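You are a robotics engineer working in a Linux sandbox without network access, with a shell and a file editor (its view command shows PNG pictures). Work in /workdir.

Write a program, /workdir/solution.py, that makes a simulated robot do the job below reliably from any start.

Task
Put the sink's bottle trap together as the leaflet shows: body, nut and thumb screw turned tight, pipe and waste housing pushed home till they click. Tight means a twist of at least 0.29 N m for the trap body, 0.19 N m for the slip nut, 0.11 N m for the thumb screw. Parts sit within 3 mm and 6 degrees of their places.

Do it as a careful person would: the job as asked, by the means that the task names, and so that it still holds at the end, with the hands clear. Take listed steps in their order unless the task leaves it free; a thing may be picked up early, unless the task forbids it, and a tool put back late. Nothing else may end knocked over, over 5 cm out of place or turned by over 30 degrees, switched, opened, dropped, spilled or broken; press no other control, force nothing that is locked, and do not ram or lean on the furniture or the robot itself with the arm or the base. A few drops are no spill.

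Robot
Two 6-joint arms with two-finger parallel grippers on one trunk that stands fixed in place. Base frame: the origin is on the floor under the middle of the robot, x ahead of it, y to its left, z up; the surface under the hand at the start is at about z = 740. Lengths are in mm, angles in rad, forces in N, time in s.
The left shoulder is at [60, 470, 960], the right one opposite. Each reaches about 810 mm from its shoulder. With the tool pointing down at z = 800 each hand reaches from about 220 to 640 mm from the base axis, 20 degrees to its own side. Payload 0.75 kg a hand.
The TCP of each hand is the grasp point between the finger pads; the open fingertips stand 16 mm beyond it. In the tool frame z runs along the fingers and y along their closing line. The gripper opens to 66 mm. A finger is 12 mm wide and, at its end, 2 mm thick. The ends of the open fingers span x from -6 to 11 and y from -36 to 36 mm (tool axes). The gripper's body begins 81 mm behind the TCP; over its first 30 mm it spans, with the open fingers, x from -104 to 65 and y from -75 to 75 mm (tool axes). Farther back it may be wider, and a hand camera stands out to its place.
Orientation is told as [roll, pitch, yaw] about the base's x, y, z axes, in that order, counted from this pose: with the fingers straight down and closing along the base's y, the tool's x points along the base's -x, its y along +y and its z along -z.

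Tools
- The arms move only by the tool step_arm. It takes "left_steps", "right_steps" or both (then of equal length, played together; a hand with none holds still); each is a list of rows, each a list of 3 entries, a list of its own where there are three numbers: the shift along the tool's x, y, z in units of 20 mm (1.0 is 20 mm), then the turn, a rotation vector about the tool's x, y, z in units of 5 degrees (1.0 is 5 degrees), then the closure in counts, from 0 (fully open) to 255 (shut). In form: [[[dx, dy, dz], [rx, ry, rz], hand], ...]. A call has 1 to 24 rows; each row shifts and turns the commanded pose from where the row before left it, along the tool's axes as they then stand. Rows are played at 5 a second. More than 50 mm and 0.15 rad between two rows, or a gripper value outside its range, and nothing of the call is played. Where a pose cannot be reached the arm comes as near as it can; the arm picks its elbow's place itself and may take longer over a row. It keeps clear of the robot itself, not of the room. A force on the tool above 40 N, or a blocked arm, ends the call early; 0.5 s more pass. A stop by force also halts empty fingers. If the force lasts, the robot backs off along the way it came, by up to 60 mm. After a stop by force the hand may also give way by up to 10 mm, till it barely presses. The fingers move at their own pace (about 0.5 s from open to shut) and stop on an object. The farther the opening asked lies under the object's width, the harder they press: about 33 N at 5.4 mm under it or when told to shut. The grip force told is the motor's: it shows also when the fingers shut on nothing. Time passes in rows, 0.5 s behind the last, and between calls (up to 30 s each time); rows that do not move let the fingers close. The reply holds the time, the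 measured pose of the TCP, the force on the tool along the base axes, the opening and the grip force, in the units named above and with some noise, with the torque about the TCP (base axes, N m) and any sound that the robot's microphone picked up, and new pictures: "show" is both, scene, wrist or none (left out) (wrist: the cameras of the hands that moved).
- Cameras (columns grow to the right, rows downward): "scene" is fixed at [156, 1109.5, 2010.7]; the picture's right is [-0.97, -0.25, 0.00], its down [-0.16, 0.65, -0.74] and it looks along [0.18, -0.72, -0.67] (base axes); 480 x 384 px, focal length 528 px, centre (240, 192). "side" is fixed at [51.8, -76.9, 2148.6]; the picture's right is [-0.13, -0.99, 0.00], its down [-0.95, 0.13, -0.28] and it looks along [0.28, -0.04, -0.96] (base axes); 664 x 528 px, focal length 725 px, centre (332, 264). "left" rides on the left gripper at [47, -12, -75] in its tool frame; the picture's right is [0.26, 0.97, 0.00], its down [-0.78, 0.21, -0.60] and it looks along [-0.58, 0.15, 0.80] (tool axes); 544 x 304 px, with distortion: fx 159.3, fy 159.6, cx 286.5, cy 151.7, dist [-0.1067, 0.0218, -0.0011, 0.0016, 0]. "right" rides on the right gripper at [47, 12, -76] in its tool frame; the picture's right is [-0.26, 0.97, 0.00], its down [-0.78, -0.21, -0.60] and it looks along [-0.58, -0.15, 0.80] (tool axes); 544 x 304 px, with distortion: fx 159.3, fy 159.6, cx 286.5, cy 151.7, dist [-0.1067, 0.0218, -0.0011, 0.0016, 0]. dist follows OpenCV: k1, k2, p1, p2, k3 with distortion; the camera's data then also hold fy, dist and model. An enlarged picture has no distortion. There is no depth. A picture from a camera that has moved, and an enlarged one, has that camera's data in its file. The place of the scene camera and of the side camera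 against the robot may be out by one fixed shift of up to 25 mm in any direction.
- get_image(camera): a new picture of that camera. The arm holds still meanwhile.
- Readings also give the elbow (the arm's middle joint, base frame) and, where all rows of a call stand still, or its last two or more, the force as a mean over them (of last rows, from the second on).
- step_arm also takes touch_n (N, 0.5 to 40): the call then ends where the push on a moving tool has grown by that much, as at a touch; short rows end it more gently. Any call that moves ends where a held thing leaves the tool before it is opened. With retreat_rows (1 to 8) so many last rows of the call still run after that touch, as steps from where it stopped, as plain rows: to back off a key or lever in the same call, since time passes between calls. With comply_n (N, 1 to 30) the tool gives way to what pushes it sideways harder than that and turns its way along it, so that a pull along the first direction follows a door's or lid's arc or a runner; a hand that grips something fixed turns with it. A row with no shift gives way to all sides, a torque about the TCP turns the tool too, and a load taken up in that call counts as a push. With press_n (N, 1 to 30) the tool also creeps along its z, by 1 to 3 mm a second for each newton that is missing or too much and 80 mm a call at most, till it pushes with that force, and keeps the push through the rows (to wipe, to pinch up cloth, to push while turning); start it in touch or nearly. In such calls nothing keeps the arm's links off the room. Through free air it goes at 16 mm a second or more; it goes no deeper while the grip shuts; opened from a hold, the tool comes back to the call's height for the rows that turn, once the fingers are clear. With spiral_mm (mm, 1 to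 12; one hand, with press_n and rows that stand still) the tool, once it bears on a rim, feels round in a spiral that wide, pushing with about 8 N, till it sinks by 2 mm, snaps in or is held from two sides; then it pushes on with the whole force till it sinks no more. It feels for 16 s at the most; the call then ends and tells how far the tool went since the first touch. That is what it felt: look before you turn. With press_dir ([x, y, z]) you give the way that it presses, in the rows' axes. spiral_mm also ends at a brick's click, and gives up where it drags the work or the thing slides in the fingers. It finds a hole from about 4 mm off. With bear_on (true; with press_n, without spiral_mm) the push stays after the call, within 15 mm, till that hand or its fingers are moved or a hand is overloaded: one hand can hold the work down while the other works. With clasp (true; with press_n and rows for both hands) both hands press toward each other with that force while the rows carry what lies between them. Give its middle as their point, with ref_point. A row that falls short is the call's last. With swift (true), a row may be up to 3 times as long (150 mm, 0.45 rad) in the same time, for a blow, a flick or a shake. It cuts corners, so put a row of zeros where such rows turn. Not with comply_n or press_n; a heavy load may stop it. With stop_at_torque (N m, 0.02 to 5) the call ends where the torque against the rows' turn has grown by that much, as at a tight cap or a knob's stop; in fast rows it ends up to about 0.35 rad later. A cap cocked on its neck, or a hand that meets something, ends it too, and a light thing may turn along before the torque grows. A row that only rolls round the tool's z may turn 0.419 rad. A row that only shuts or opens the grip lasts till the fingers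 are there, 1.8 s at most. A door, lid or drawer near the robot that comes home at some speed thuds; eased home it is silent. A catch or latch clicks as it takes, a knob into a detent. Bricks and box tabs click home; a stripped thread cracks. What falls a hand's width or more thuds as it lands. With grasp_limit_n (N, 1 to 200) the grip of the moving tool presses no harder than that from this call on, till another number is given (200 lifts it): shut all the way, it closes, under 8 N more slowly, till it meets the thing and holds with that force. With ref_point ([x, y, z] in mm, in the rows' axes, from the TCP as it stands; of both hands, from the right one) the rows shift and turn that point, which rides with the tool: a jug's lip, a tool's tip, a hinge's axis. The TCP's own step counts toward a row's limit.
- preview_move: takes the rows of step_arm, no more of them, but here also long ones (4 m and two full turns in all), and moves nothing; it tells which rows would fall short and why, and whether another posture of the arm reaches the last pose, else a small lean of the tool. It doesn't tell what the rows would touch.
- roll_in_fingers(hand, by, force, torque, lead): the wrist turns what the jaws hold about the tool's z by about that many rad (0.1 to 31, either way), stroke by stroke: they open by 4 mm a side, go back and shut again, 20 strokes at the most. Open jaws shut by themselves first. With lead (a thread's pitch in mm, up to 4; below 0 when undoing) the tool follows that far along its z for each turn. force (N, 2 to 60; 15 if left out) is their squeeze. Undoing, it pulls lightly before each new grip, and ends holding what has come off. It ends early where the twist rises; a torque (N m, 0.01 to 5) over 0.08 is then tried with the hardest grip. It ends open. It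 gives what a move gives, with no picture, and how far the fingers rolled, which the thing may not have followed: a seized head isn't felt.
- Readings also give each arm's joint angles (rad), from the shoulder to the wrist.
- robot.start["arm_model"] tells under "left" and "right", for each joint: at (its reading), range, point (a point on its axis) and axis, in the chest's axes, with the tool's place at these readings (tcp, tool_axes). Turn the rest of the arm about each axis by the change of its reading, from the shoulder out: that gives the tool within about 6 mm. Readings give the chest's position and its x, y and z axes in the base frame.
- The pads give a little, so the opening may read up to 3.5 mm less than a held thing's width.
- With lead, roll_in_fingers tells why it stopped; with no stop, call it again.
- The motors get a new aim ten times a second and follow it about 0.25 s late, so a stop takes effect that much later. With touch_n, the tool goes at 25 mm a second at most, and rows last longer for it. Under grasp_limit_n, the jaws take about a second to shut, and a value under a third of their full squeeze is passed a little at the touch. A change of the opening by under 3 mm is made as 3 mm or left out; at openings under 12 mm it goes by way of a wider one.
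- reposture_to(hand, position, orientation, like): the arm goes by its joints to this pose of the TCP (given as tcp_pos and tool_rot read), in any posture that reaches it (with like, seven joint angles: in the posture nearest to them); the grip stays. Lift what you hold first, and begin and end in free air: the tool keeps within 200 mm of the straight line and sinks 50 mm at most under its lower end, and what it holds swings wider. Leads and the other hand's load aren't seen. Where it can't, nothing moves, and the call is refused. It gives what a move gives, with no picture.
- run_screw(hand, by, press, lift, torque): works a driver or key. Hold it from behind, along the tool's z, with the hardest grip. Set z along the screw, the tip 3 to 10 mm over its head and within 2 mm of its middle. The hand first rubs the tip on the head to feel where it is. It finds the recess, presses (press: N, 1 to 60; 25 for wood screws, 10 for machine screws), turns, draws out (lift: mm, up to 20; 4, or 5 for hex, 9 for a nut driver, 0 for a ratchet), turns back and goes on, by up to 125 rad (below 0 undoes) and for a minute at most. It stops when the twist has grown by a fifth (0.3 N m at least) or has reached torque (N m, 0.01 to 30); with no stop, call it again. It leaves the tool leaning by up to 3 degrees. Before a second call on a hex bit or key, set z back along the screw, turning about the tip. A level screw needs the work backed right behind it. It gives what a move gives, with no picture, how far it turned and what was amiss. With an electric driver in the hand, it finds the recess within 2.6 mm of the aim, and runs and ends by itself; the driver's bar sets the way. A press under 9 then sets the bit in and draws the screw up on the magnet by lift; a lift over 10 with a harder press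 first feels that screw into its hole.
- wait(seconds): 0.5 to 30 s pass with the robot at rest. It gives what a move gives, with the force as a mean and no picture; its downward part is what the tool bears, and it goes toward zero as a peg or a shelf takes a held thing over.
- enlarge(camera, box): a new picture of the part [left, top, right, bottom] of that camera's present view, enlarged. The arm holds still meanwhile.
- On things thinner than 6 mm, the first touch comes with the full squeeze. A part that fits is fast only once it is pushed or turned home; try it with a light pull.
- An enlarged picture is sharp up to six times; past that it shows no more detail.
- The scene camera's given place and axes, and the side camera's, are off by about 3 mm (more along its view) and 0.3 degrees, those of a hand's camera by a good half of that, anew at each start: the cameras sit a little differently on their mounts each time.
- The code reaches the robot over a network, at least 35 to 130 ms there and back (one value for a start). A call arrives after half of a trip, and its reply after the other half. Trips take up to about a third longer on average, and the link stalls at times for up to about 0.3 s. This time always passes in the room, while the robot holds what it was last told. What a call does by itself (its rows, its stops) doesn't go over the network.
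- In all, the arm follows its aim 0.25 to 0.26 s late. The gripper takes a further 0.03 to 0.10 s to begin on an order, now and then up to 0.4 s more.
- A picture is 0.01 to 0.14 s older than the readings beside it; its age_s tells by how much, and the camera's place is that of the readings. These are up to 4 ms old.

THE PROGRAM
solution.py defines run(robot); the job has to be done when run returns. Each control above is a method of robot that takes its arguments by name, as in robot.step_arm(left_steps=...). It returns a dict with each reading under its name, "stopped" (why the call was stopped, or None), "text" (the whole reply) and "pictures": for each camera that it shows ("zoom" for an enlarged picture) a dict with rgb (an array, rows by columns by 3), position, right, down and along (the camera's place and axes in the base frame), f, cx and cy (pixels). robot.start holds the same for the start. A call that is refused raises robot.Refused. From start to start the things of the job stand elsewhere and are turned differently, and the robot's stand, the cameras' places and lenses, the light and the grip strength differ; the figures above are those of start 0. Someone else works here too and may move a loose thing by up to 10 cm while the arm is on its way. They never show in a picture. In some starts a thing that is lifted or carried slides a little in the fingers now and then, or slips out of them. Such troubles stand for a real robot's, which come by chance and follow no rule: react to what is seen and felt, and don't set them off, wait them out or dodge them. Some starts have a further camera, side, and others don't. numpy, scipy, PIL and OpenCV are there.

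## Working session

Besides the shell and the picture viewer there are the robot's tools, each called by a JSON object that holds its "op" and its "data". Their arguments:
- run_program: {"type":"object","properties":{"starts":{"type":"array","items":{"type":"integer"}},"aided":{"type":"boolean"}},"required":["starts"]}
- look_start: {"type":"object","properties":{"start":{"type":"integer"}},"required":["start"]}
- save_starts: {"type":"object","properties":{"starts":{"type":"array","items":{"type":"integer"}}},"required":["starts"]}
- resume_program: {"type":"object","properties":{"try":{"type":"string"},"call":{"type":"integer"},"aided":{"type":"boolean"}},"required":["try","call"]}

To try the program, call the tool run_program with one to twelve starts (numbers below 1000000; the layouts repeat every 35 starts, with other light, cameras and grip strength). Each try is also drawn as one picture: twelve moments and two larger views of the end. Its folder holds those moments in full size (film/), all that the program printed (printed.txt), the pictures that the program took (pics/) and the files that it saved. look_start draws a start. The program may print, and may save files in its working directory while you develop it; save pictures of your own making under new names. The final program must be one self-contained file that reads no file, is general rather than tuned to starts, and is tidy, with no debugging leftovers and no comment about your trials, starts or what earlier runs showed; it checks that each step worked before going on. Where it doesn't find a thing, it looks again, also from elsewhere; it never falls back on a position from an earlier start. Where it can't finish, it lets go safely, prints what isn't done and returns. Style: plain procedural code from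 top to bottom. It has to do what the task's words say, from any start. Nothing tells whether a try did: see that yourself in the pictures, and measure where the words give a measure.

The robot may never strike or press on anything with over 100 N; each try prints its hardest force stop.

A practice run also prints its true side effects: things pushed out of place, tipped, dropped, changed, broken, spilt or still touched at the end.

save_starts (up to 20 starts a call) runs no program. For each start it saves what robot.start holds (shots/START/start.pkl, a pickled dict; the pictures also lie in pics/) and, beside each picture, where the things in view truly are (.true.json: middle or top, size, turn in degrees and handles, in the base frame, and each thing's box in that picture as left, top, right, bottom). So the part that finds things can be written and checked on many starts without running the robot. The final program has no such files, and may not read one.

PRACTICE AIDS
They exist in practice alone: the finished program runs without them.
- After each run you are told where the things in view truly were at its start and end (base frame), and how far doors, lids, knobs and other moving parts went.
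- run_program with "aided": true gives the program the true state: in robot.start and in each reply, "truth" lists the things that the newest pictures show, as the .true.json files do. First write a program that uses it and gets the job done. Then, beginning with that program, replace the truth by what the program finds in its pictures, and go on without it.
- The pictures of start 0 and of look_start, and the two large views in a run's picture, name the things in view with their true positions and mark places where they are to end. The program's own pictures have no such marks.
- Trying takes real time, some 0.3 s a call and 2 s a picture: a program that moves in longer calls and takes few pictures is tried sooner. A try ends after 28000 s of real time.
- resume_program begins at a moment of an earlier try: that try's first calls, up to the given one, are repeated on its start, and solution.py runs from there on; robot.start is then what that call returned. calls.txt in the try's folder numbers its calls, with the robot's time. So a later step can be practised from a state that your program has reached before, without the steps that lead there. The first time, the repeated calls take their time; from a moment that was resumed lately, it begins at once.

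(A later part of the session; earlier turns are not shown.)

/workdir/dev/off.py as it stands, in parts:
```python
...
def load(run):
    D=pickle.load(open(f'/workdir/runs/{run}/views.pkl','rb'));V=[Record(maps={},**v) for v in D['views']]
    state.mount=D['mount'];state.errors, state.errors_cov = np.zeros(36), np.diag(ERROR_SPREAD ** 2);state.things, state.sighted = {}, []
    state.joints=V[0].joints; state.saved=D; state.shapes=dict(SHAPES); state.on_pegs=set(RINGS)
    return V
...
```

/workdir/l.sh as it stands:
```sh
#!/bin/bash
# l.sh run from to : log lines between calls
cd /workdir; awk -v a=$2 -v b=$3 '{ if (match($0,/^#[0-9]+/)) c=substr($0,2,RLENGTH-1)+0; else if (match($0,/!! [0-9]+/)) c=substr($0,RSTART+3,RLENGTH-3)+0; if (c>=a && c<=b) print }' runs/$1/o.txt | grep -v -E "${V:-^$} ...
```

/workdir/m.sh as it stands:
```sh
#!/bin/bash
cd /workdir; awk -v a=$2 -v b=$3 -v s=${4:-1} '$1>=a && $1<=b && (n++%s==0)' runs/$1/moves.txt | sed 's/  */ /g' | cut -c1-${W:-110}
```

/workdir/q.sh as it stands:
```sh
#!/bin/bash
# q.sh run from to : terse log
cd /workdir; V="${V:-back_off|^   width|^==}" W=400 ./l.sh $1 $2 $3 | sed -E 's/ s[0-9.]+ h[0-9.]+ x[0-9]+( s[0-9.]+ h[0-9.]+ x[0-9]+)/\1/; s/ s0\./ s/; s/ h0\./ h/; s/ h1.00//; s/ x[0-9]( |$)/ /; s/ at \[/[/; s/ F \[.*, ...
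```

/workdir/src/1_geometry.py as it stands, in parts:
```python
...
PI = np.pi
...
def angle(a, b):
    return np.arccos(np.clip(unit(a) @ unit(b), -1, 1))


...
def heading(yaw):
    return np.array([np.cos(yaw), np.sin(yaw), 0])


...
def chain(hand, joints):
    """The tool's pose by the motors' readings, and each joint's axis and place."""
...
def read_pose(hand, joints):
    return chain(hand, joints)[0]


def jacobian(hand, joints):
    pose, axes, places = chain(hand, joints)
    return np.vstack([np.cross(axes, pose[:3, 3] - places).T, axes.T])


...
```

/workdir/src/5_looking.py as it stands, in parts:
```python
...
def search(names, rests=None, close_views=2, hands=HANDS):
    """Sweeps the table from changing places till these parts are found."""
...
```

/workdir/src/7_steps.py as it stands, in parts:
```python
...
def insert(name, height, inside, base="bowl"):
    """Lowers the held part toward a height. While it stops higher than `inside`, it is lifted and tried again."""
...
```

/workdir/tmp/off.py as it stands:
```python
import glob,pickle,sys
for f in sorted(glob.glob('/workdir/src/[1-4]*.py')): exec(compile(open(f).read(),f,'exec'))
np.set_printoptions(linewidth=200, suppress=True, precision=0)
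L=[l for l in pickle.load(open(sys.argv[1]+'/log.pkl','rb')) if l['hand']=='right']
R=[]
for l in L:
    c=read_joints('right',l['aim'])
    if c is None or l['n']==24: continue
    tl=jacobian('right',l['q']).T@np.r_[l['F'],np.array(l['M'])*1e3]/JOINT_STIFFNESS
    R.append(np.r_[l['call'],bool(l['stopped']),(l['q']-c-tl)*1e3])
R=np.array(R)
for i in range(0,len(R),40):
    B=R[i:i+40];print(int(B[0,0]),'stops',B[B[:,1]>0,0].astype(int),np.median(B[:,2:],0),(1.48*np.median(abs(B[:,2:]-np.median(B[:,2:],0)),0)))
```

```bash
cd /workdir && cat dev/off.py | head -30; cat > tmp/fitF.py <<'E'
import sys,glob,pickle;sys.path.insert(0,'dev')
from off import *
rows=[]
for f in sorted(glob.glob('runs/076_*/log.pkl')):
    L=pickle.load(open(f,'rb'))
    for l in L:
        h=l['hand'];q=l['q'];P,axes,places=chain(h,q)
        J=jacobian(h,q);W=np.r_[l['F'],np.array(l['M'])*1000]
        off=(P[:3,3]-places[4])@axes[1]
        Jw=np.cross(axes[:3],places[4]-places[:3]).T
        rows.append(np.r_[off,angle(P[:3,2],-Z),W@J/1000,W[:3]@Jw/1000,axes[3:]@W[3:]/1000,W[:3]@axes[1]])
R=np.array(rows)
np.set_printoptions(precision=2,suppress=True,linewidth=200)
for nm,m in(('axial',R[:,1]<.1),('offplane',abs(R[:,0])>120),('inplane slant',(abs(R[:,0])<30)&(R[:,1]>.6))):
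    print(nm,m.sum())
    for p in(5,25,50,75,95): print(p,np.percentile(R[m,2:],p,axis=0))
E
timeout 300 python tmp/fitF.py
```

```text
import glob,sys,os
for f in sorted(glob.glob('/workdir/src/[1-9]*.py'))+['/workdir/dev/dbg.py']: exec(compile(open(f).read(),f,'exec'))
def load(run):
    D=pickle.load(open(f'/workdir/runs/{run}/views.pkl','rb'));V=[Record(maps={},**v) for v in D['views']]
    state.mount=D['mount'];state.errors, state.errors_cov = np.zeros(36), np.diag(ERROR_SPREAD ** 2);state.things, state.sighted = {}, []
    state.joints=V[0].joints; state.saved=D; state.shapes=dict(SHAPES); state.on_pegs=set(RINGS)
    return V
def drawn(v,shape,pose,z=1.5):
    im=cv2.resize(v.rgb,None,fx=z,fy=z,interpolation=cv2.INTER_CUBIC);P=clear_outline(v,shape,pose,1.5,())[0];uv=(project(v,P)+.5)*z-.5
    for u in uv: cv2.circle(im,tuple(np.round(u*16).astype(int).tolist()),10,(0,255,0),-1,cv2.LINE_AA,4)
    lo=np.maximum(uv.min(0)-12,0).astype(int);hi=(uv.max(0)+12).astype(int)
    return im[lo[1]:hi[1],lo[0]:hi[0]]
def sheet(ims,cols,sc=1):
    from PIL import Image
    sys.path.insert(0,'/workdir/tmp');from mont import mont
    if os.path.exists('/workdir/tmp/m1.png'): os.remove('/workdir/tmp/m1.png')
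    mont([Image.fromarray(np.ascontiguousarray(i)) for i in ims],'/workdir/tmp/m1.png',cols,sc)
def say(*a): print(*a)
def loadcp(run,tag):
    d,c,T=pickle.load(open(glob.glob(f'/workdir/runs/{run}*/cp_{tag}.pkl')[0],'rb'));vars(state).update(d);upgrade()

def view(run,call):
    d=glob.glob(f'/workdir/runs/{run}')[0];v=[v for v in pickle.load(open(d+'/views.pkl','rb'))['views'] if v['call']==call][0]
    return Record(maps={},rgb=cv2.imread(f'{d}/v{call}.png')[...,::-1].copy(),**v)
axial 7039
5 [-0.48 -2.76 -2.92 -0.26 -1.69 -0.12 -0.52 -2.57 -1.74 -0.1  -0.13 -0.12 -1.26]
25 [-0.21 -1.31 -1.37 -0.11 -0.5  -0.07 -0.24 -1.25 -0.92 -0.04 -0.07 -0.07 -0.56]
50 [-0.01 -0.63 -0.83 -0.01 -0.16 -0.01 -0.03 -0.74 -0.6  -0.    0.07 -0.01 -0.07]
75 [0.18 0.69 0.42 0.09 0.1  0.05 0.19 1.32 0.36 0.04 0.1  0.05 0.43]
95 [0.48 2.04 1.9  0.23 1.13 0.11 0.49 2.38 1.29 0.1  0.15 0.11 1.14]
offplane 552
5 [-1.52 -1.59 -1.79 -0.61 -1.93 -0.11 -0.48 -1.65 -1.03 -0.11 -0.17 -0.11 -1.01]
25 [-0.67 -1.03 -0.92 -0.32 -0.2  -0.06 -0.12 -1.24 -0.73 -0.06 -0.12 -0.06 -0.25]
50 [ 0.01 -0.47 -0.11  0.22  0.17  0.01  0.08 -0.93 -0.11 -0.01 -0.06  0.01  0.18]
75 [ 0.73  0.41  1.45  0.43  1.27  0.07  0.28 -0.    0.81  0.05  0.08  0.07  0.64]
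95 [1.64 2.17 2.37 0.67 2.03 0.1  0.54 2.58 1.24 0.1  0.13 0.1  1.2 ]
inplane slant 166
5 [-0.6  -2.05 -1.75 -0.2  -1.06 -0.08 -0.48 -1.62 -1.03 -0.08 -0.15 -0.08 -1.01]
25 [-0.25 -1.5  -0.65 -0.11 -0.63 -0.05 -0.23 -1.17 -0.61 -0.04 -0.11 -0.05 -0.49]
50 [ 0.01  0.11  0.49 -0.04  0.05 -0.01 -0.01 -0.88  0.57 -0.01 -0.06 -0.01 -0.02]
75 [0.33 1.75 1.84 0.05 0.87 0.05 0.25 1.86 1.1  0.02 0.12 0.05 0.55]
95 [0.72 3.2  2.51 0.13 1.86 0.1  0.5  2.68 1.39 0.07 0.18 0.1  1.05]
```

```bash
cd /workdir
cat > tmp/eo.py <<'E'
import sys,glob,pickle;sys.path.insert(0,'dev')
from off import *
R=[]
for f in sorted(glob.glob('runs/076_*/log.pkl')):
    L=pickle.load(open(f,'rb'))
    for i,l in enumerate(L):
        if i>3 and l['n']==3 and L[i-1]['n']==1 and l['hand']==L[i-1]['hand']==L[i-2]['hand'] and l['rows'][0][2]<L[i-1]['rows'][0][2]-20:
            h=l['hand'];P=[read_pose(h,x['q']) for x in L[i-2:i+1]];d=heading(l['q'][0]);t=heading(l['q'][0]+PI/2)
            R.append([angle(P[0][:3,2],-Z),L[i-2]['F']@d,L[i-2]['F'][2],*[(P[k+1][:3,3]-P[k][:3,3])@w for k in(0,1) for w in(d,t,Z)],int(f.split('start')[1].split('/')[0]),l['call']])
R=np.array(R);m=R[:,0]<.2
print(m.sum());
for p in(2,10,50,90,98): print(p,np.percentile(R[m,1:9],p,axis=0))
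print(np.corrcoef(R[m][:,[1,3,6]].T))
print(R[~m])
E
timeout 300 python tmp/eo.py
```

```text
168
2 [-8.26 -0.93 -1.86 -1.48 -0.62 -2.08 -3.44 -1.06]
10 [-4.96  0.   -0.81 -0.39 -0.27 -0.99 -1.56 -0.47]
50 [-0.16  5.3   0.01  0.   -0.   -0.05 -0.12 -0.03]
90 [3.37 8.99 0.79 0.52 0.26 0.82 0.99 0.23]
98 [ 4.85 13.76  1.56  2.37  0.48  1.72  2.54  0.38]
[[1.   0.59 0.65]
 [0.59 1.   0.35]
 [0.65 0.35 1.  ]]
[[   0.47   10.81    7.      0.88    0.13   -0.4     2.23    0.03   -0.52   10.    252.  ]
 [   0.48    5.95    8.3     3.94   -1.24    1.28   -0.37   -0.24    0.76   10.    530.  ]
 [   0.8    -6.86    3.5    -2.2    -6.22   -0.15   -2.23   -2.93   -0.94   12.    434.  ]
 [   1.06   -8.22    6.     -5.62   -7.33    0.1    -0.92   -0.8    -0.83   12.    493.  ]
 [   0.29   -5.04    7.1    -1.09   -1.04   -0.18   -1.78   -0.35   -0.17   12.    855.  ]
 [   0.3     5.34    5.3     0.71    3.3     0.09    0.92    2.94    0.17   12.   1043.  ]
 [   0.54    0.64    3.1     0.33    0.61   -0.09    0.47    0.91   -0.48   12.   1184.  ]
 [   0.26   -6.65    5.6    -1.21    0.2     0.13   -1.86   -0.01   -1.29   12.   1741.  ]
 [   1.07   -2.45    5.2    -3.55   -3.74    0.15    0.21   -0.3     0.23   13.    350.  ]
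 [   0.3    -1.11   -0.4     0.21   -0.17   -0.     -0.13    0.66   -0.19   13.    851.  ]
 [   0.3     0.01    1.4     0.01    0.07    0.18   -0.23   -1.3    -0.01   13.    864.  ]
 [   0.49   -4.81    5.2    -0.72    0.62    0.01   -1.37    1.39    0.07   15.    297.  ]
 [   1.02   -8.35    6.8    -1.71   -1.88   -0.04   -3.07   -6.41   -0.97   15.    748.  ]
 [   0.3    -0.95    5.9     0.96   -0.09    0.02   -0.07   -0.72   -0.18   15.   1123.  ]
 [   0.51    2.9     8.7    -0.05    0.07    0.07    0.02    0.26   -0.08   16.    159.  ]
 [   0.51   -5.04    5.3    -1.02    0.45   -0.06    0.63   -0.58   -0.82   16.    439.  ]
 [   1.05   -6.2     5.4    -6.72    8.27   -0.17   -0.63    0.2    -0.05   16.    501.  ]
 [   0.21   -7.46    5.7    -0.1     0.04    0.06   -1.78   -0.85   -0.47   19.    218.  ]
 [   1.07   -6.93    5.     -6.84  -14.68    0.11   -1.22    0.3    -1.19   19.    584.  ]
 [   0.25   -5.7     5.3    -1.42   -0.35   -0.14   -0.35    0.42   -0.42   19.    914.  ]
 [   0.62    1.73    6.6     0.02   -0.2    -0.11    0.05   -0.31   -0.89   19.   1187.  ]
 [   1.03   -7.43    3.     -4.23   -5.51   -0.38   -4.83   -8.62   -2.53    4.    361.  ]
 [   0.46    1.2     2.3     0.7     0.23   -0.47    0.23    0.16   -0.11    4.   1197.  ]
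 [   0.23    9.45    7.      3.12   -0.66    0.81    1.23   -0.73    0.55    4.   1622.  ]
 [   0.79   -8.4     3.7    -0.07   -0.     -0.29   -0.18    0.01    0.18    4.   1753.  ]
 [   1.08   -8.03    6.8    -2.19   -1.21   -0.19   -2.6    -3.86   -1.43    5.    496.  ]
 [   0.56  -10.23    3.1    -2.62   -0.33   -0.36   -0.03    0.06    0.07    5.   1072.  ]
 [   0.51    1.13    3.3     0.36   -0.11    0.29   -0.77   -0.09   -0.87    5.   1216.  ]
 [   0.26    2.12    2.8     1.16   -0.87    0.13   -0.33    0.58   -0.35    5.   1665.  ]
 [   0.23    3.26    7.1     0.03   -0.15   -0.09    1.36   -2.19   -0.49    7.    249.  ]
 [   1.07   -6.57    5.6    -1.73   -1.04   -0.07   -1.04   -0.25   -0.39    7.    521.  ]
 [   0.35    0.04   -1.1    -0.74   -1.13   -0.45    0.29    1.73   -0.11    7.   1201.  ]
 [   0.35    3.02    4.2     1.05   -0.26    0.37   -0.3    -2.09    0.27    7.   1218.  ]
 [   0.35   -1.25   -0.7    -0.23   -0.05   -0.1    -0.45   -2.03   -0.24    7.   1238.  ]
 [   0.34    0.03   -0.3    -0.16    0.04   -0.19    0.38    0.14    0.09    7.   1255.  ]
 [   0.34   -0.89    0.      0.13    0.03    0.01   -0.01    0.62   -0.1     7.   1277.  ]
 [   0.34   -1.33    2.7    -0.03    0.23   -0.01   -0.14   -0.16   -0.12    7.   1299.  ]
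 [   0.28    6.48    6.5     0.16   -0.05    0.13    2.43   -0.63   -0.62    8.    239.  ]
 [   1.12   -7.71    5.7    -6.35    7.68    0.14   -1.83    0.32   -2.32    8.    669.  ]]
```

```bash
cd /workdir && ./q.sh 076_start7 850 1110 | cut -c1-170
```

```text
#851 l steer 5 rad -1.5 tan -0.8 z 0.0 F2.8
#852 l s81 nut[549.8 334.5 751.9]t0.1
#863 l steer 11 rad -1.1 tan 0.3 z -0.5 F3.8
#873 l s77 h85 nut[554.5 336.1 816.4]t0.9 in hand [-0.1 0.3 17.3] axis [0.1 0. -57.3]
#873 PUT nut[321. 18. 752.] lean 0.0
#879 l s81 h83 nut[321.2 18. 783.2]t1.0 in hand [-0.1 0.3 18.] axis [-1.1 -0. -57.3]
#892 l steer 11 HIT rad 1.6 tan 0.3 z 2.4 F5.5
#903 l s80 nut[321.4 18.1 752.3]t0.4
#903 PICK nut right w 55 wall 0t0 slant 0.00 cost 0.35
#909 r s85 nut[321.6 17.9 752.]t0.4
#926 r steer 17 rad 0.3 tan -0.8 z 0.4 F2.0
#927 r s83 nut[321.5 18. 752.2]t0.4
#933 r steer 6 rad -1.6 tan 0.7 z 0.1 F2.1
#944 r s83 h85 nut[318.5 16.7 813.5]t0.4 in hand [-1.3 0.5 17.4] axis [0.7 0.2 -57.3]
#946 r s77 bowl[330.5 -198.4 752.2]t0.4
#951 r s82 h85 nut[332.8 -197.6 901.6]t0.3 in hand [-1.2 0.5 17.3] axis [0.8 0.1 -57.3]
#951 r s80 h58 bowl[330.7 -198.2 752.1]t0.3
#956 l s75 bowl[330.9 -198.1 752.1]t0.4
#961 l s72 bowl[330.9 -198.1 752.]t0.5
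#970 STEADY h 72 lift 0 w 54.3
#971 r s82 h85 nut[332. -199.4 898.8]t0.6 in hand [-1.2 0.6 17.2] axis [0.8 0.2 -57.3]
#971 r s79 h45 bowl[330.6 -199.3 752.5]t0.8
#978 r steer 7 HIT rad 1.3 tan -0.8 z 11.5 F10.9
#987 r s82 h85 nut[338.3 -190.3 902.8]t1.6 in hand [-1.3 0.6 17.2] axis [1.1 0.1 -57.3]
#987 r s79 h43 bowl[330. -199.2 752.8]t0.9
#996 r steer 9 HIT rad 1.4 tan -0.3 z 11.7 F9.0
#1007 r s82 h85 nut[337.4 -193. 902.9]t4.4 in hand [-1.3 0.6 17.2] axis [1.4 -0. -57.3]
#1007 r s79 h41 bowl[329.4 -199.3 752.8]t1.4
#1013 r steer 6 HIT rad 0.6 tan 0.3 z 15.2 F9.1
#1022 r s81 h85 nut[336.2 -192.6 905.4]t6.4 in hand [-1.3 0.6 17.4] axis [1.4 -0. -57.3]
#1022 r s79 h43 bowl[329.1 -199.4 752.9]t1.6
#1033 r steer 11 HIT rad 0.5 tan 0.2 z 15.9 F7.3
#1041 r s82 h85 nut[337.6 -193.6 907.7]t9.1 in hand [-1.3 0.6 17.5] axis [1.3 -0.1 -57.3]
#1041 r s77 h41 bowl[328.9 -199.4 752.9]t1.7
#1049 r steer 8 HIT rad 1.1 tan -0.6 z 18.9 F9.2
#1060 r s82 h85 nut[339.2 -193. 911.7]t11.5 in hand [-1.4 0.6 17.7] axis [1.6 -0.1 -57.3]
#1060 r s77 h39 bowl[328.8 -199.4 752.9]t1.8
#1068 r steer 8 HIT rad 0.7 tan 0.2 z 15.6 F11.9
#1077 r s83 h85 nut[334.5 -194.9 907.4]t14.0 in hand [-1.4 0.7 17.8] axis [2. -0.1 -57.3]
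#1077 r s76 h44 bowl[328.8 -199.4 753.]t1.8
#1087 r steer 10 HIT rad 2.4 tan -0.2 z 15.4 F13.1
#1099 r new s83 h89 nut[339.2 -199.4 907.]t11.0 in hand [-2.8 0.8 17.9] axis [10.8 -0.8 -56.3]
#1099 r s75 h47 bowl[328.8 -199.4 753.]t1.8
#1099 TROUBLE the nut does not go in screw_on>insert
 T nut [342, -202, 917]t11 z [900, 933] bowl [335, -200, 773] tilt 0 z [752, 795]
#1106 r s84 h89 nut[338.9 -200.3 906.2]t10.8 in hand [-2.9 0.9 17.8] axis [10.9 -0.8 -56.3]
#1106 PICK nut right w 55 wall 0t19 slant -0.18 cost 0.35
```

```bash
cd /workdir && ./m.sh 076_start7 972 1006; for r in runs/073_* runs/076_*; do echo -n "$r: "; grep -A3 -E 'STEADY h (5|6|7)[0-9] ' $r/o.txt | grep steer | cut -c1-90; echo; done | grep steer
```

```text
972 r 5 r385.7 t430.5 z916.7 F 3 -1 3.2 Mz 0.05 w 53.2 30.5 q6 -2.42 lag 0 -7 -6 -2 -6 -25 
973 r 1 r385.5 t430.3 z910.1 F 2 -1 3.2 Mz 0.09 w 53.2 30.3 q6 -2.41 lag -4 -9 -7 -2 -3 -25 
974 r 1 r385.9 t432.1 z902.6 F 2 -1 3.5 Mz 0.04 w 53.2 30.0 q6 -2.41 lag -4 -9 -9 -1 -2 -25 
975 r 1 r385.6 t432.2 z894.9 F 2 -1 2.4 Mz 0.01 w 53.2 30.2 q6 -2.41 lag -4 -9 -10 -2 -1 -28 
976 r 1 r386.3 t432.3 z887.5 F 2 1 2.6 Mz 0.03 w 53.2 30.5 q6 -2.40 lag -5 -9 -14 -2 2 -26 
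977 r 1 r385.6 t432.0 z880.7 F 2 -0 4.0 Mz 0.01 w 53.2 29.9 q6 -2.40 lag -6 -8 -14 -2 2 -27 
978 r 1 r386.5 t431.9 z880.3 F -1 -0 10.9 Mz 0.03 w 53.2 29.8 q6 -2.40 lag -7 -14 -20 -4 9 -27 
979 r 1 r386.6 t431.9 z880.2 F -0 -1 4.6 Mz 0.05 w 53.2 30.2 q6 -2.40 lag -2 -3 -13 0 2 -24 
980 r 1 r386.5 t431.2 z881.2 F 2 -0 -3.7 Mz 0.07 w 53.2 30.0 q6 -2.40 lag -2 15 -3 -3 1 -22 
981 r 1 r385.4 t430.8 z884.9 F -1 -0 -5.4 Mz 0.01 w 53.2 29.8 q6 -2.40 lag -3 15 1 -4 0 -22 
982 r 1 r386.4 t430.8 z889.4 F -1 -0 -4.9 Mz 0.05 w 53.2 30.1 q6 -2.40 lag -5 15 3 -4 -2 -22 
983 r 1 r386.2 t432.5 z893.5 F -0 -1 -5.4 Mz 0.03 w 53.2 29.9 q6 -2.40 lag -4 14 7 -4 -5 -23 
984 r 1 r387.2 t433.1 z895.2 F -1 -0 -5.4 Mz 0.05 w 53.2 30.4 q6 -2.39 lag -3 15 4 -4 -2 -22 
985 r 3 r387.6 t433.1 z920.0 F -1 0 -5.0 Mz -0.04 w 53.2 30.1 q6 -2.40 lag -3 16 6 -6 -5 -18 
986 r 2 r393.4 t433.4 z920.0 F 3 -1 1.6 Mz 0.06 w 53.2 30.1 q6 -2.39 lag -3 0 -15 -6 3 -20 
988 r 5 r382.6 t433.7 z914.0 F 9 0 -0.1 Mz -0.02 w 53.2 30.0 q6 -2.39 lag -2 12 -14 -5 4 -20 
989 r 5 r386.3 t433.8 z917.0 F 4 -1 1.4 Mz -0.02 w 53.2 29.7 q6 -2.39 lag 0 0 -12 -5 -1 -19 
990 r 1 r385.3 t434.0 z911.7 F 1 -0 2.7 Mz -0.01 w 53.2 30.1 q6 -2.39 lag 1 -7 -12 -4 0 -18 
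991 r 1 r385.3 t434.1 z903.7 F 1 -0 3.0 Mz -0.04 w 53.2 30.4 q6 -2.39 lag 3 -5 -14 -3 1 -19 
992 r 1 r384.3 t434.2 z895.5 F 2 -1 1.7 Mz -0.03 w 53.2 29.9 q6 -2.39 lag 4 -7 -11 -2 -1 -19 
993 r 1 r384.2 t432.3 z895.0 F 1 0 3.2 Mz -0.04 w 53.2 30.8 q6 -2.40 lag 4 -6 -11 -2 -1 -17 
994 r 1 r385.0 t432.4 z887.7 F 1 1 2.9 Mz -0.07 w 53.2 29.8 q6 -2.40 lag 3 -8 -11 -2 0 -20 
995 r 1 r385.7 t432.4 z881.0 F 1 0 5.3 Mz 0.01 w 53.2 30.2 q6 -2.40 lag 3 -5 -15 -1 2 -22 
996 r 1 r386.0 t432.4 z880.8 F -1 1 9.0 Mz -0.06 w 53.2 30.0 q6 -2.40 lag 2 -10 -22 0 11 -23 
997 r 1 r386.3 t432.1 z880.7 F 3 -0 7.4 Mz -0.1 w 53.2 30.1 q6 -2.40 lag -3 -2 -17 -4 5 -25 
998 r 1 r386.4 t432.0 z880.8 F -4 0 -0.5 Mz -0.09 w 53.2 30.0 q6 -2.40 lag 0 5 -9 4 9 -30 
999 r 1 r387.6 t431.5 z881.2 F -2 -0 -3.5 Mz 0.07 w 53.2 29.9 q6 -2.40 lag 0 12 1 2 1 -27 
1000 r 1 r388.3 t431.6 z882.0 F -2 1 -3.2 Mz -0.04 w 53.2 30.3 q6 -2.40 lag 0 17 -1 2 2 -27 
1001 r 1 r388.3 t431.6 z882.4 F -1 0 -4.4 Mz -0.03 w 53.2 30.1 q6 -2.40 lag 0 21 -1 2 2 -27 
1002 r 1 r388.0 t431.3 z888.3 F -0 1 -4.8 Mz -0.02 w 53.2 30.2 q6 -2.40 lag -1 19 -1 1 1 -26 
1003 r 1 r387.5 t431.5 z894.3 F 0 1 -4.1 Mz 0.01 w 53.2 30.4 q6 -2.40 lag -1 15 -1 1 -3 -26 
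1004 r 1 r387.6 t431.6 z896.2 F 5 -0 -3.5 Mz 0.03 w 53.2 29.9 q6 -2.39 lag -2 15 -5 0 -3 -26 
1005 r 3 r382.8 t430.9 z919.1 F -1 1 -4.2 Mz -0.03 w 53.2 30.0 q6 -2.40 lag -2 8 15 -3 -10 -23 
1006 r 2 r389.6 t431.4 z919.9 F 0 -1 2.1 Mz -0.03 w 53.2 29.9 q6 -2.40 lag -1 -7 -9 -1 -1 -25 
runs/073_start1: #1040 r steer 18 steps HIT rad 0.3 tan -0.9 z 8.1 F [2.5, -2.7, 8.3] reach 451
runs/073_start17: #1814 r steer 7 steps HIT rad 1.0 tan -0.3 z 12.8 F [-0.8, 1.4, 8.5] reach 485
runs/073_start3: #1172 r steer 7 steps HIT rad 1.1 tan -0.6 z 12.1 F [2.6, 4.2, 12.2] reach 470
#1281 r steer 5 steps HIT rad 1.6 tan -0.2 z 14.4 F [1.2, 2.0, 10.1] reach 469
runs/076_start12: #930 r steer 8 steps HIT rad 0.5 tan 1.5 z 8.3 F [-1.8, -1.4, 9.1] reach 435
runs/076_start13: #759 r steer 7 steps HIT rad 0.6 tan -1.3 z 11.7 F [3.1, 3.1, 12.1] reach 444
runs/076_start15: #1203 r steer 8 steps HIT rad 0.5 tan 1.0 z 7.8 F [-0.3, -1.8, 8.7] reach 443
runs/076_start19: #1002 r steer 7 steps HIT rad 1.3 tan -0.5 z 11.3 F [-0.7, 1.0, 7.5] reach 365
runs/076_start4: #899 r steer 7 steps HIT rad 0.8 tan 0.8 z 13.1 F [-0.1, -1.2, 8.3] reach 444
runs/076_start5: #956 r steer 7 steps HIT rad 1.9 tan -0.4 z 9.9 F [2.7, 4.1, 8.1] reach 457
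runs/076_start7: #978 r steer 7 steps HIT rad 1.3 tan -0.8 z 11.5 F [-0.5, -1.1, 10.9] reach 384
#1145 r steer 9 steps HIT rad 1.5 tan 0.0 z 10.9 F [-0.1, -0.1, 7.3] reach 384
```

```bash
cd /workdir && cat > tmp/ins.py <<'E'
import re,glob,sys
SE={'body':33,'nut':99,'pipe':93,'housing':144,'strainer':174.5,'screw':162.5,'washer':105.8}
for f in sorted(sum([glob.glob(f'runs/{a}_*/o.txt') for a in sys.argv[1:]],[])):
    cur=None;out={};over=False
    for l in open(f):
        m=re.search(r'sight (ok|FAIL).* (\w+) at \[.*in hand',l)
        if m and m[2]!='bowl': cur=m[2];over=False;c=l.split()[0]
        elif cur and re.search(r'sight .* bowl at',l) and l.split()[0]==c: over=True
        elif 'steer' in l and over:
            m=re.search(r'(ok|HIT) rad (\S+) tan (\S+) z (\S+)',l);over=False
            if cur in SE: out.setdefault(cur,[]).append(f'({m[2]},{m[3]}){SE[cur]+float(m[4]):.1f}')
    print(f.split('/')[1][2:],' | '.join(k+' '+' '.join(v) for k,v in out.items()))
E
python tmp/ins.py 076
```

```text
6_start10 body (1.4,0.2)43.3
6_start12 body (2.9,-0.0)42.2 | washer (0.4,-0.7)109.3 | nut (0.5,1.5)107.3 | pipe (-0.2,-0.4)93.1 | housing (2.3,-0.5)144.9 | strainer (-0.1,0.1)181.7 (0.2,-0.2)174.7
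6_start13 body (2.4,-1.4)42.3 | washer (1.2,0.6)106.7 | nut (0.6,-1.3)110.7 (0.1,-0.3)111.8 (1.1,-0.3)114.1 (1.1,-0.3)113.8 (0.1,-0.5)112.0 (-0.1,-0.8)102.6
6_start15 body (1.3,0.6)43.6 | washer (0.3,0.2)110.5 | nut (0.5,1.0)106.8
6_start16 body (1.8,-0.3)42.2
6_start19 body (0.9,-0.3)42.5 | washer (0.6,-0.7)109.8 | nut (1.3,-0.5)110.3 (-0.3,0.6)107.6 | pipe (0.4,0.9)118.6 (-0.2,0.1)117.6 (0.4,-0.0)115.7 (0.7,1.5)111.5
6_start4 body (1.7,0.3)42.5 | washer (1.5,0.3)110.4 | nut (0.8,0.8)112.1 (0.6,-0.6)108.7 | pipe (-1.0,0.4)92.7 | housing (1.5,-0.2)144.7 | strainer (0.4,-0.3)176.7 | screw (0.3,-1.3)166.3
6_start5 body (0.9,-0.5)42.4 | washer (-0.0,-0.4)109.8 | nut (1.9,-0.4)108.9 | pipe (-0.3,0.5)93.1 | housing (0.8,-1.2)144.4 | strainer (2.3,-1.4)178.0
6_start7 body (-0.0,-1.0)42.5 | washer (-0.1,-0.3)109.0 | nut (1.3,-0.8)110.5 (1.4,-0.3)110.7 (0.6,0.3)114.2 (0.5,0.2)114.9 (1.1,-0.6)117.9 (0.7,0.2)114.6 (2.4,-0.2)114.4 (1.5,0.0)109.9 (0.8,-1.2)109.9 (0.8,-0.5)110.3 (0.8,-1.7)107.9
6_start8 body (1.4,0.6)48.1 (1.8,0.3)47.4 (1.5,0.6)45.4 (0.6,0.9)45.5 (2.0,0.4)45.0 (2.7,-1.7)43.9 (3.7,-1.0)43.0 (2.9,-1.1)44.8 (3.7,-0.1)43.5 (2.2,0.9)42.6
```

```bash
cd /workdir && ./m.sh 073_start17 1812 1822; echo; ./m.sh 073_start3 1171 1180; echo; ./m.sh 073_start3 1280 1288; echo; ./q.sh 076_start13 836 1000 | cut -c1-150
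```

```text
1812 r 1 r487.0 t499.7 z889.7 F 1 1 2.9 Mz -0.06 w 52.9 30.6 q6 -2.61 lag 4 -5 -16 3 2 -21 
1813 r 1 r485.3 t499.5 z883.4 F 1 0 5.1 Mz -0.03 w 52.9 30.0 q6 -2.61 lag 3 -8 -14 3 5 -21 
1814 r 1 r485.5 t499.4 z881.1 F 1 1 8.5 Mz -0.02 w 52.9 30.4 q6 -2.61 lag 3 -14 -15 3 6 -21 
1816 r 1 r485.8 t499.4 z880.7 F 2 1 5.7 Mz -0.08 w 52.9 30.2 q6 -2.61 lag 3 -6 -8 4 3 -22 
1817 r 1 r485.7 t499.5 z880.7 F 8 1 6.1 Mz -0.05 w 52.9 30.2 q6 -2.61 lag 3 -5 -9 4 0 -21 
1818 r 1 r485.7 t499.4 z880.6 F 8 1 5.7 Mz -0.06 w 52.9 30.5 q6 -2.61 lag 4 -1 -15 4 2 -21 
1819 r 1 r484.7 t499.8 z880.4 F 9 1 5.9 Mz -0.05 w 52.9 30.4 q6 -2.61 lag 4 -2 -12 6 -2 -21 
1820 r 1 r484.2 t499.4 z878.1 F 4 1 6.7 Mz -0.02 w 52.9 30.5 q6 -2.61 lag 4 -8 -10 4 0 -22 
1821 r 1 r484.5 t499.5 z877.9 F 4 -0 11.1 Mz -0.03 w 52.9 30.3 q6 -2.61 lag 3 -13 -12 4 5 -23 

1171 r 1 r471.4 t519.0 z880.5 F -1 0 2.2 Mz 0.06 w 53.1 29.2 q6 -2.53 lag 9 -8 -11 0 8 -20 ['stops so far: 1, 
1172 r 1 r471.5 t518.7 z880.3 F 5 0 12.2 Mz 0.03 w 53.1 29.3 q6 -2.53 lag 8 -15 -14 -1 14 -19 ['stops so far: 
1174 r 1 r473.0 t517.8 z880.3 F 6 -0 4.6 Mz 0.06 w 53.1 28.9 q6 -2.52 lag 9 -1 -3 0 5 -16 ['stops so far: 1, t
1175 r 1 r473.1 t517.7 z880.4 F 8 0 3.6 Mz -0.03 w 53.1 30.1 q6 -2.52 lag 7 1 -7 0 3 -18 ['stops so far: 1, th
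1176 r 1 r472.5 t517.7 z880.5 F 8 0 3.3 Mz -0.02 w 53.1 29.8 q6 -2.52 lag 6 1 -7 0 0 -20 ['stops so far: 1, th
1177 r 1 r472.4 t517.6 z880.5 F 9 -0 3.4 Mz 0.03 w 53.1 29.1 q6 -2.52 lag 4 4 -12 0 1 -22 ['stops so far: 1, t
1178 r 1 r471.6 t517.6 z880.5 F 10 -1 2.9 Mz 0.04 w 53.1 29.5 q6 -2.52 lag 2 4 -13 0 0 -22 ['stops so far: 1, 
1179 r 1 r470.6 t518.0 z880.5 F 10 -1 2.1 Mz 0.11 w 53.1 29.1 q6 -2.52 lag 0 5 -13 -1 0 -22 ['stops so far: 1,
1180 r 1 r470.0 t518.1 z880.5 F 9 -1 3.9 Mz 0.06 w 53.1 29.2 q6 -2.52 lag -2 4 -11 -2 -3 -22 ['stops so far: 1

1280 r 1 r469.8 t519.0 z887.2 F 2 -0 2.6 Mz 0.04 w 53.1 29.0 q6 -2.52 lag 4 -9 -7 -2 2 -20 ['stops so far: 1, 
1281 r 1 r470.0 t518.6 z886.0 F 2 0 10.1 Mz 0.02 w 53.1 29.5 q6 -2.52 lag 4 -15 -12 -3 10 -19 ['stops so far: 
1283 r 1 r469.6 t518.7 z883.4 F 3 0 2.0 Mz -0.17 w 53.1 29.4 q6 -2.52 lag 5 -2 0 5 4 -19 ['stops so far: 1, th
1284 r 1 r469.8 t518.7 z883.4 F 8 0 2.4 Mz -0.1 w 53.1 29.2 q6 -2.52 lag 5 3 -6 5 4 -20 ['stops so far: 1, the
1285 r 1 r469.6 t518.7 z883.5 F 10 -0 1.1 Mz -0.11 w 53.1 28.6 q6 -2.52 lag 6 7 -10 4 5 -21 ['stops so far: 1,
1286 r 1 r469.2 t518.7 z883.4 F 10 1 0.6 Mz -0.11 w 53.1 29.5 q6 -2.52 lag 6 8 -11 5 1 -21 ['stops so far: 1, 
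1287 r 1 r469.0 t518.7 z883.5 F 7 1 5.5 Mz -0.09 w 53.1 29.3 q6 -2.52 lag 6 -2 -9 5 4 -22 ['stops so far: 1, t
1288 r 1 r469.4 t518.5 z883.5 F 5 1 9.1 Mz -0.12 w 53.1 28.2 q6 -2.52 lag 6 -8 -14 4 13 -23 ['stops so far: 1,

#836 r s82 h85 nut[307.9 -98.2 904.]t14.3 in hand [-0.2 1.1 16.7] axis [0.1 -0. -57.3]
#836 r s77 h38 bowl[301.1 -100. 752.9]t2.4
#846 r steer 10 HIT rad -0.1 tan -0.8 z 3.6 F8.0
 !! 848 stopped in row 3 (right hand): the torque grew by the amount asked
#853 r s85 h86 nut[304.8 -98. 854.1]t11.0
 !! 857 stopped in row 7 (right hand): the torque grew by the amount asked
#862 stroke True drag 0.09167968750000001 -2.87:0.12 -2.52:-0.13 -2.52:0.07 -2.48:0.21 -2.46:0.34 -2.43:0.25 -2.40:0.50 w 53.7
#879 r s77 h55 bowl[303.6 -98.6 753.]t0.0
#879 r s81 h90 nut[303.5 -99. 850.9]t0.6
#881 r s77 h63 bowl[303.4 -98.7 752.8]t0.1
#881 r s83 h89 nut[303.4 -99.1 850.8]t0.4
#881 SEAT nut seat [-0.3 0.3 98.]t0.4 bowl [303.4 -98.7 752.8]
#882 PICK pipe right w 32 wall 0t32 slant 0.00 cost 0.75
#886 r s82 pipe[598.1 -183. 768.2]t87.3
#898 r steer 12 rad -0.8 tan 0.7 z 0.3 F2.7
#899 r s83 pipe[598. -182.9 768.3]t87.3
#916 r steer 17 rad 1.0 tan 0.6 z 0.3 F2.2
#926 r s81 h84 pipe[593.1 -181.1 827.9]t87.4 in hand [-34.9 1. 33.] axis [47. -0.1 -32.8]
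#928 r FAIL s84 h07 bowl[303.4 -98.7 752.]t0.0
#929 r FAIL s85 h07 bowl[303.4 -98.7 752.]t0.0
#929 TROUBLE the bowl is not where it was push_home>put_on>bring_over>peek_at>check
 T bowl [310, -99, 773]t0 z [752, 795] pipe [359, -115, 958] tilt 1 z [915, 1001]
#933 r s84 h84 pipe[351.8 -113.6 915.2]t1.2 in hand [-34.8 1.1 32.9] axis [46.9 -0.2 -32.9]
#935 l s74 bowl[303.1 -98. 752.3]t0.2
#935 PICK pipe right w 32 wall 0t56 slant -0.01 cost 0.75
#938 r FAIL s85 h08 bowl[303.1 -98. 752.3]t0.2
#939 r FAIL s85 h08 bowl[303.1 -98. 752.3]t0.2
#939 TROUBLE the bowl is not where it was push_home>put_on>bring_over>peek_at>check
 T bowl [310, -99, 773]t0 z [752, 795] pipe [359, -113, 962] tilt 1 z [919, 1004]
#953 r steer 7 HIT rad 1.9 tan -0.2 z 23.2 F9.0
#965 r s80 h99 bowl[303.3 -98.3 751.9]t0.1
#967 r s57 x10 pipe[477.8 -259.9 764.4]t63.9
#967 PICK pipe right w 32 wall 0t9 slant -0.00 cost 0.45
#971 r FAIL s49 pipe[477.8 -259.9 764.4]t63.9
#972 r FAIL s52 pipe[477.8 -259.9 764.4]t63.9
#972 TROUBLE the pipe is not where it was push_home>put_on>fetch>pick>take>grasp>check
 T bowl [310, -99, 773]t0 z [752, 795] pipe [450, -277, 770] tilt 87 z [743, 797]
#977 r s59 pipe[477.8 -259.6 764.3]t64.0
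#977 PICK pipe right w 32 wall 0t9 slant -0.00 cost 0.46
#981 r FAIL s49 pipe[477.8 -259.6 764.3]t64.0
#982 r FAIL s54 pipe[477.8 -259.6 764.3]t64.0
#982 TROUBLE the pipe is not where it was push_home>put_on>fetch>pick>take>grasp>check
 T bowl [310, -99, 773]t0 z [752, 795] pipe [450, -277, 770] tilt 87 z [743, 797]
#987 r s59 pipe[478.4 -259.4 764.]t64.7
#987 PICK pipe right w 32 wall 0t10 slant 0.00 cost 0.47
#991 r FAIL s48 pipe[478.4 -259.4 764.]t64.7
#992 r FAIL s52 pipe[478.4 -259.4 764.]t64.7
#992 TROUBLE the pipe is not where it was push_home>put_on>fetch>pick>take>grasp>check
 T bowl [310, -99, 773]t0 z [752, 795] pipe [450, -277, 770] tilt 87 z [743, 797]
#997 r FAIL s56 pipe[478.4 -259.4 764.]t64.7
#999 r FAIL s53 pipe[478.4 -259.4 764.]t64.7
```

```bash
cd /workdir
./q.sh 076_start8 240 560 | cut -c1-170
```

```text
#247 r s79 h96 bowl[313.9 -86.6 751.9]t0.4
#253 l s82 seal[384. 163. 762.]t0.1
#260 l steer 7 rad 0.6 tan -0.6 z 0.6 F3.1
#261 l s82 seal[383.9 163.1 762.]t0.2
#268 l steer 7 rad -0.7 tan 0.4 z -0.6 F2.8
#291 l s83 h98 x14 seal[381.3 167.9 761.9]t0.7
#295 l s82 seal[381.3 167.9 761.9]t0.7
#303 l steer 8 rad -0.9 tan 0.2 z -1.2 F3.2
#304 l s82 seal[381.2 168. 762.2]t0.7
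#310 l steer 6 rad -1.1 tan 0.3 z 0.3 F2.6
#337 l s82 h76 x19 seal[373.8 173.2 762.]t0.7
#341 l s82 seal[373.7 173.2 761.9]t0.7
#349 l steer 8 rad -1.0 tan 1.0 z -0.4 F2.9
#350 l s82 seal[373.7 173.3 762.]t0.6
#361 l steer 11 rad -1.2 tan -0.7 z -0.1 F2.9
 !! 367 stopped in row 3 (left hand): the held thing left the tool
#376 l new s82 seal[370.5 176.1 761.4]t16.7
#376 PICK seal left w 3.5 wall 26.75t11 slant 0.13 cost 0.55
#380 l s83 h87 seal[370. 176.5 761.8]t17.5
#388 l steer 8 rad -0.4 tan -0.0 z 0.2 F3.8
#389 l s82 h79 seal[370.1 176.3 761.4]t17.9
#396 l steer 7 rad 0.3 tan -0.3 z 0.2 F2.8
#405 l s79 h64 seal[362.9 184.5 825.]t15.8 in hand [4. -26.1 17.2] axis [2.5 -4.8 -57.]
#405 PUT seal[314. 18. 752.] lean 0.0
#409 l s81 h66 seal[318.1 18.5 795.5]t0.5 in hand [4. -26.1 17.2] axis [2.4 -4.3 -57.1]
#419 l steer 9 HIT rad 0.2 tan 0.3 z 3.0 F7.7
#432 l s82 h90 seal[314.3 16.6 752.1]t0.4
#432 PICK seal right w 3.5 wall 26.75t0 slant 0.00 cost 0.20
#438 r s84 h81 seal[315.1 16.4 752.2]t0.3
#448 r steer 10 rad -1.0 tan -0.8 z -0.8 F3.0
#449 r s84 h78 seal[315.1 16.4 752.1]t0.2
#455 r steer 6 rad -1.4 tan -0.5 z -0.1 F4.0
#464 r s81 h58 seal[316. 16.8 817.1]t0.5 in hand [3.7 -25.6 15.] axis [-0.6 0.7 -57.3]
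#466 r new s83 bowl[306.6 -78. 752.]t0.5
#470 r s78 h58 seal[305.8 -80. 829.9]t0.3 in hand [3.7 -25.6 14.9] axis [-0.6 0.6 -57.3]
#470 r s79 h66 bowl[306.7 -77.9 752.1]t0.4
#481 r steer 11 rad -0.8 tan 0.1 z 0.2 F2.2
#491 r s71 h91 bowl[306.9 -77.9 752.1]t0.1
#491 r new s66 h46 x10 seal[301.6 -75.2 778.8]t13.7
#493 r s77 h99 bowl[307. -77.7 752.2]t0.2
#493 r new s58 h62 seal[301.5 -75.2 784.9]t16.8
#493 SEAT seal seat [3.6 -5. 32.8]t16.8 bowl [307.1 -77.7 752.1]
#497 r s61 h90 bowl[307.1 -77.8 752.2]t0.0
#511 r steer 14 HIT rad -0.0 tan -0.1 z 5.5 F9.2
#528 press None 3:-3.2/-8.3 2:-3.9/-10.2 4:-4.5/-13.2 7:-3.7/-13.2 11:-3.4/-13.1 13:-3.4/-13.2 16:-3.2/-13.1 18:-2.8/-12.8 24:-2.4
#539 r s79 h66 bowl[308.3 -75.7 752.]t0.1
#539 r s66 h72 seal[307.7 -76.7 781.5]t0.1
#541 r s80 h93 bowl[308.1 -75.9 752.4]t0.2
#541 r s61 h70 seal[307.9 -76.5 780.5]t1.9
#541 SEAT seal seat [0.4 0.4 28.1]t1.9 bowl [308.1 -75.9 752.4]
#542 PICK body left w 32.2 wall 0t11 slant -0.00 cost 1.15
#547 l new s82 h96 x10 body[515.7 134.2 781.4]t91.0
```

```bash
cd /workdir && for r in runs/073_* runs/076_*; do echo -n "${r#runs/}: "; grep 'SEAT seal' $r/o.txt | sed -E 's/.*seat \[ *([-0-9.]+) +([-0-9.]+) +([-0-9.]+) *\] tilt ([0-9.]+).*/(\1,\2)\3 t\4;/' | tr '\n' ' '; echo; done; ./q.sh 076_start15 1270 1300 | cut -c1-200
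```

```text
073_start1: (-0.9,-1.)41.2 t1.0; (-0.4,-0.9)38.6 t0.5; (0.9,-0.1)33.9 t0.6; (0.8,-0.)29.2 t0.6; 
073_start11: (0.2,0.2)38. t6.7; (-0.5,-0.5)29.9 t0.5; 
073_start17: (-0.4,-1.5)40.5 t2.4; (-0.5,-0.7)29.3 t0.2; 
073_start2: (1.,-0.)38.7 t7.6; (0.,1.3)30.2 t0.3; 
073_start3: (0.5,-0.6)38.8 t6.0; (-0.3,-0.7)29.6 t0.9; 
073_start5: (-0.6,-0.1)38.7 t5.5; (-0.5,-0.5)29.6 t0.2; 
076_start10: (3.5,-4.7)31. t13.6; (0.8,0.5)30.3 t1.2; 
076_start12: (-0.8,-0.9)40.4 t1.9; (-0.5,-1.)37.1 t0.7; (-0.5,-1.1)35.3 t0.4; (-0.6,-0.8)29.5 t0.3; 
076_start13: (0.,-0.4)36.6 t12.0; (-0.4,-0.6)29.6 t0.3; 
076_start15: (3.3,0.7)36.4 t16.9; (2.2,0.1)35.9 t15.0; (1.4,0.)35.3 t13.1; (0.,0.3)36.3 t13.3; (0.1,0.2)36.1 t13.1; (-0.2,0.6)29.5 t0.3; 
076_start16: (0.2,-0.2)36.6 t13.8; (0.7,0.2)29.7 t0.2; 
076_start19: (-0.7,-0.8)40.4 t0.3; (-0.1,-1.3)32.1 t4.1; (-0.5,-0.8)29.9 t0.4; 
076_start4: (-0.8,0.6)40.9 t0.3; (-1.1,0.4)29. t0.8; 
076_start5: (-0.4,0.1)38.6 t3.8; (-0.7,-0.3)29.6 t0.2; 
076_start7: (-0.5,0.2)36.4 t13.5; (-0.2,0.7)29.6 t0.7; 
076_start8: (3.6,-5.)32.8 t16.8; (0.4,0.4)28.1 t1.9; 
#1276 r s61 h69 x10 bowl[369.2 -149.5 753.3]t0.1
#1276 r s72 h87 nut[369.1 -149.8 851.2]t3.3
#1278 r s73 h68 bowl[369.1 -149.5 752.6]t0.1
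#1278 r s82 h89 nut[368.9 -149.6 850.8]t1.5
#1278 SEAT nut seat [-0. -0.2 98.2]t1.5 bowl [369.1 -149.5 752.6]
#1279 TROUBLE the pipe cannot be taken push_home>put_on>fetch>prepare
 T bowl [372, -150, 773]t0 z [752, 795] pipe [632, -24, 770] tilt 87 z [741, 799]
#1282 TROUBLE the pipe cannot be taken push_home>put_on>fetch>prepare
 T bowl [372, -150, 773]t0 z [752, 795] pipe [632, -24, 770] tilt 87 z [741, 799]
#1285 TROUBLE the pipe cannot be taken push_home>put_on>fetch>prepare
 T bowl [372, -150, 773]t0 z [752, 795] pipe [632, -24, 770] tilt 87 z [741, 799]
#1288 TROUBLE the pipe cannot be taken push_home>put_on>fetch>prepare
 T bowl [372, -150, 773]t0 z [752, 795] pipe [632, -24, 770] tilt 87 z [741, 799]
#1291 TROUBLE the pipe cannot be taken push_home>put_on>fetch>prepare
 T bowl [372, -150, 773]t0 z [752, 795] pipe [632, -24, 770] tilt 87 z [741, 799]
#1294 TROUBLE the pipe cannot be taken push_home>put_on>fetch>prepare
 T bowl [372, -150, 773]t0 z [752, 795] pipe [632, -24, 770] tilt 87 z [741, 799]
END done 5 t 1633.8 cpu 129
```

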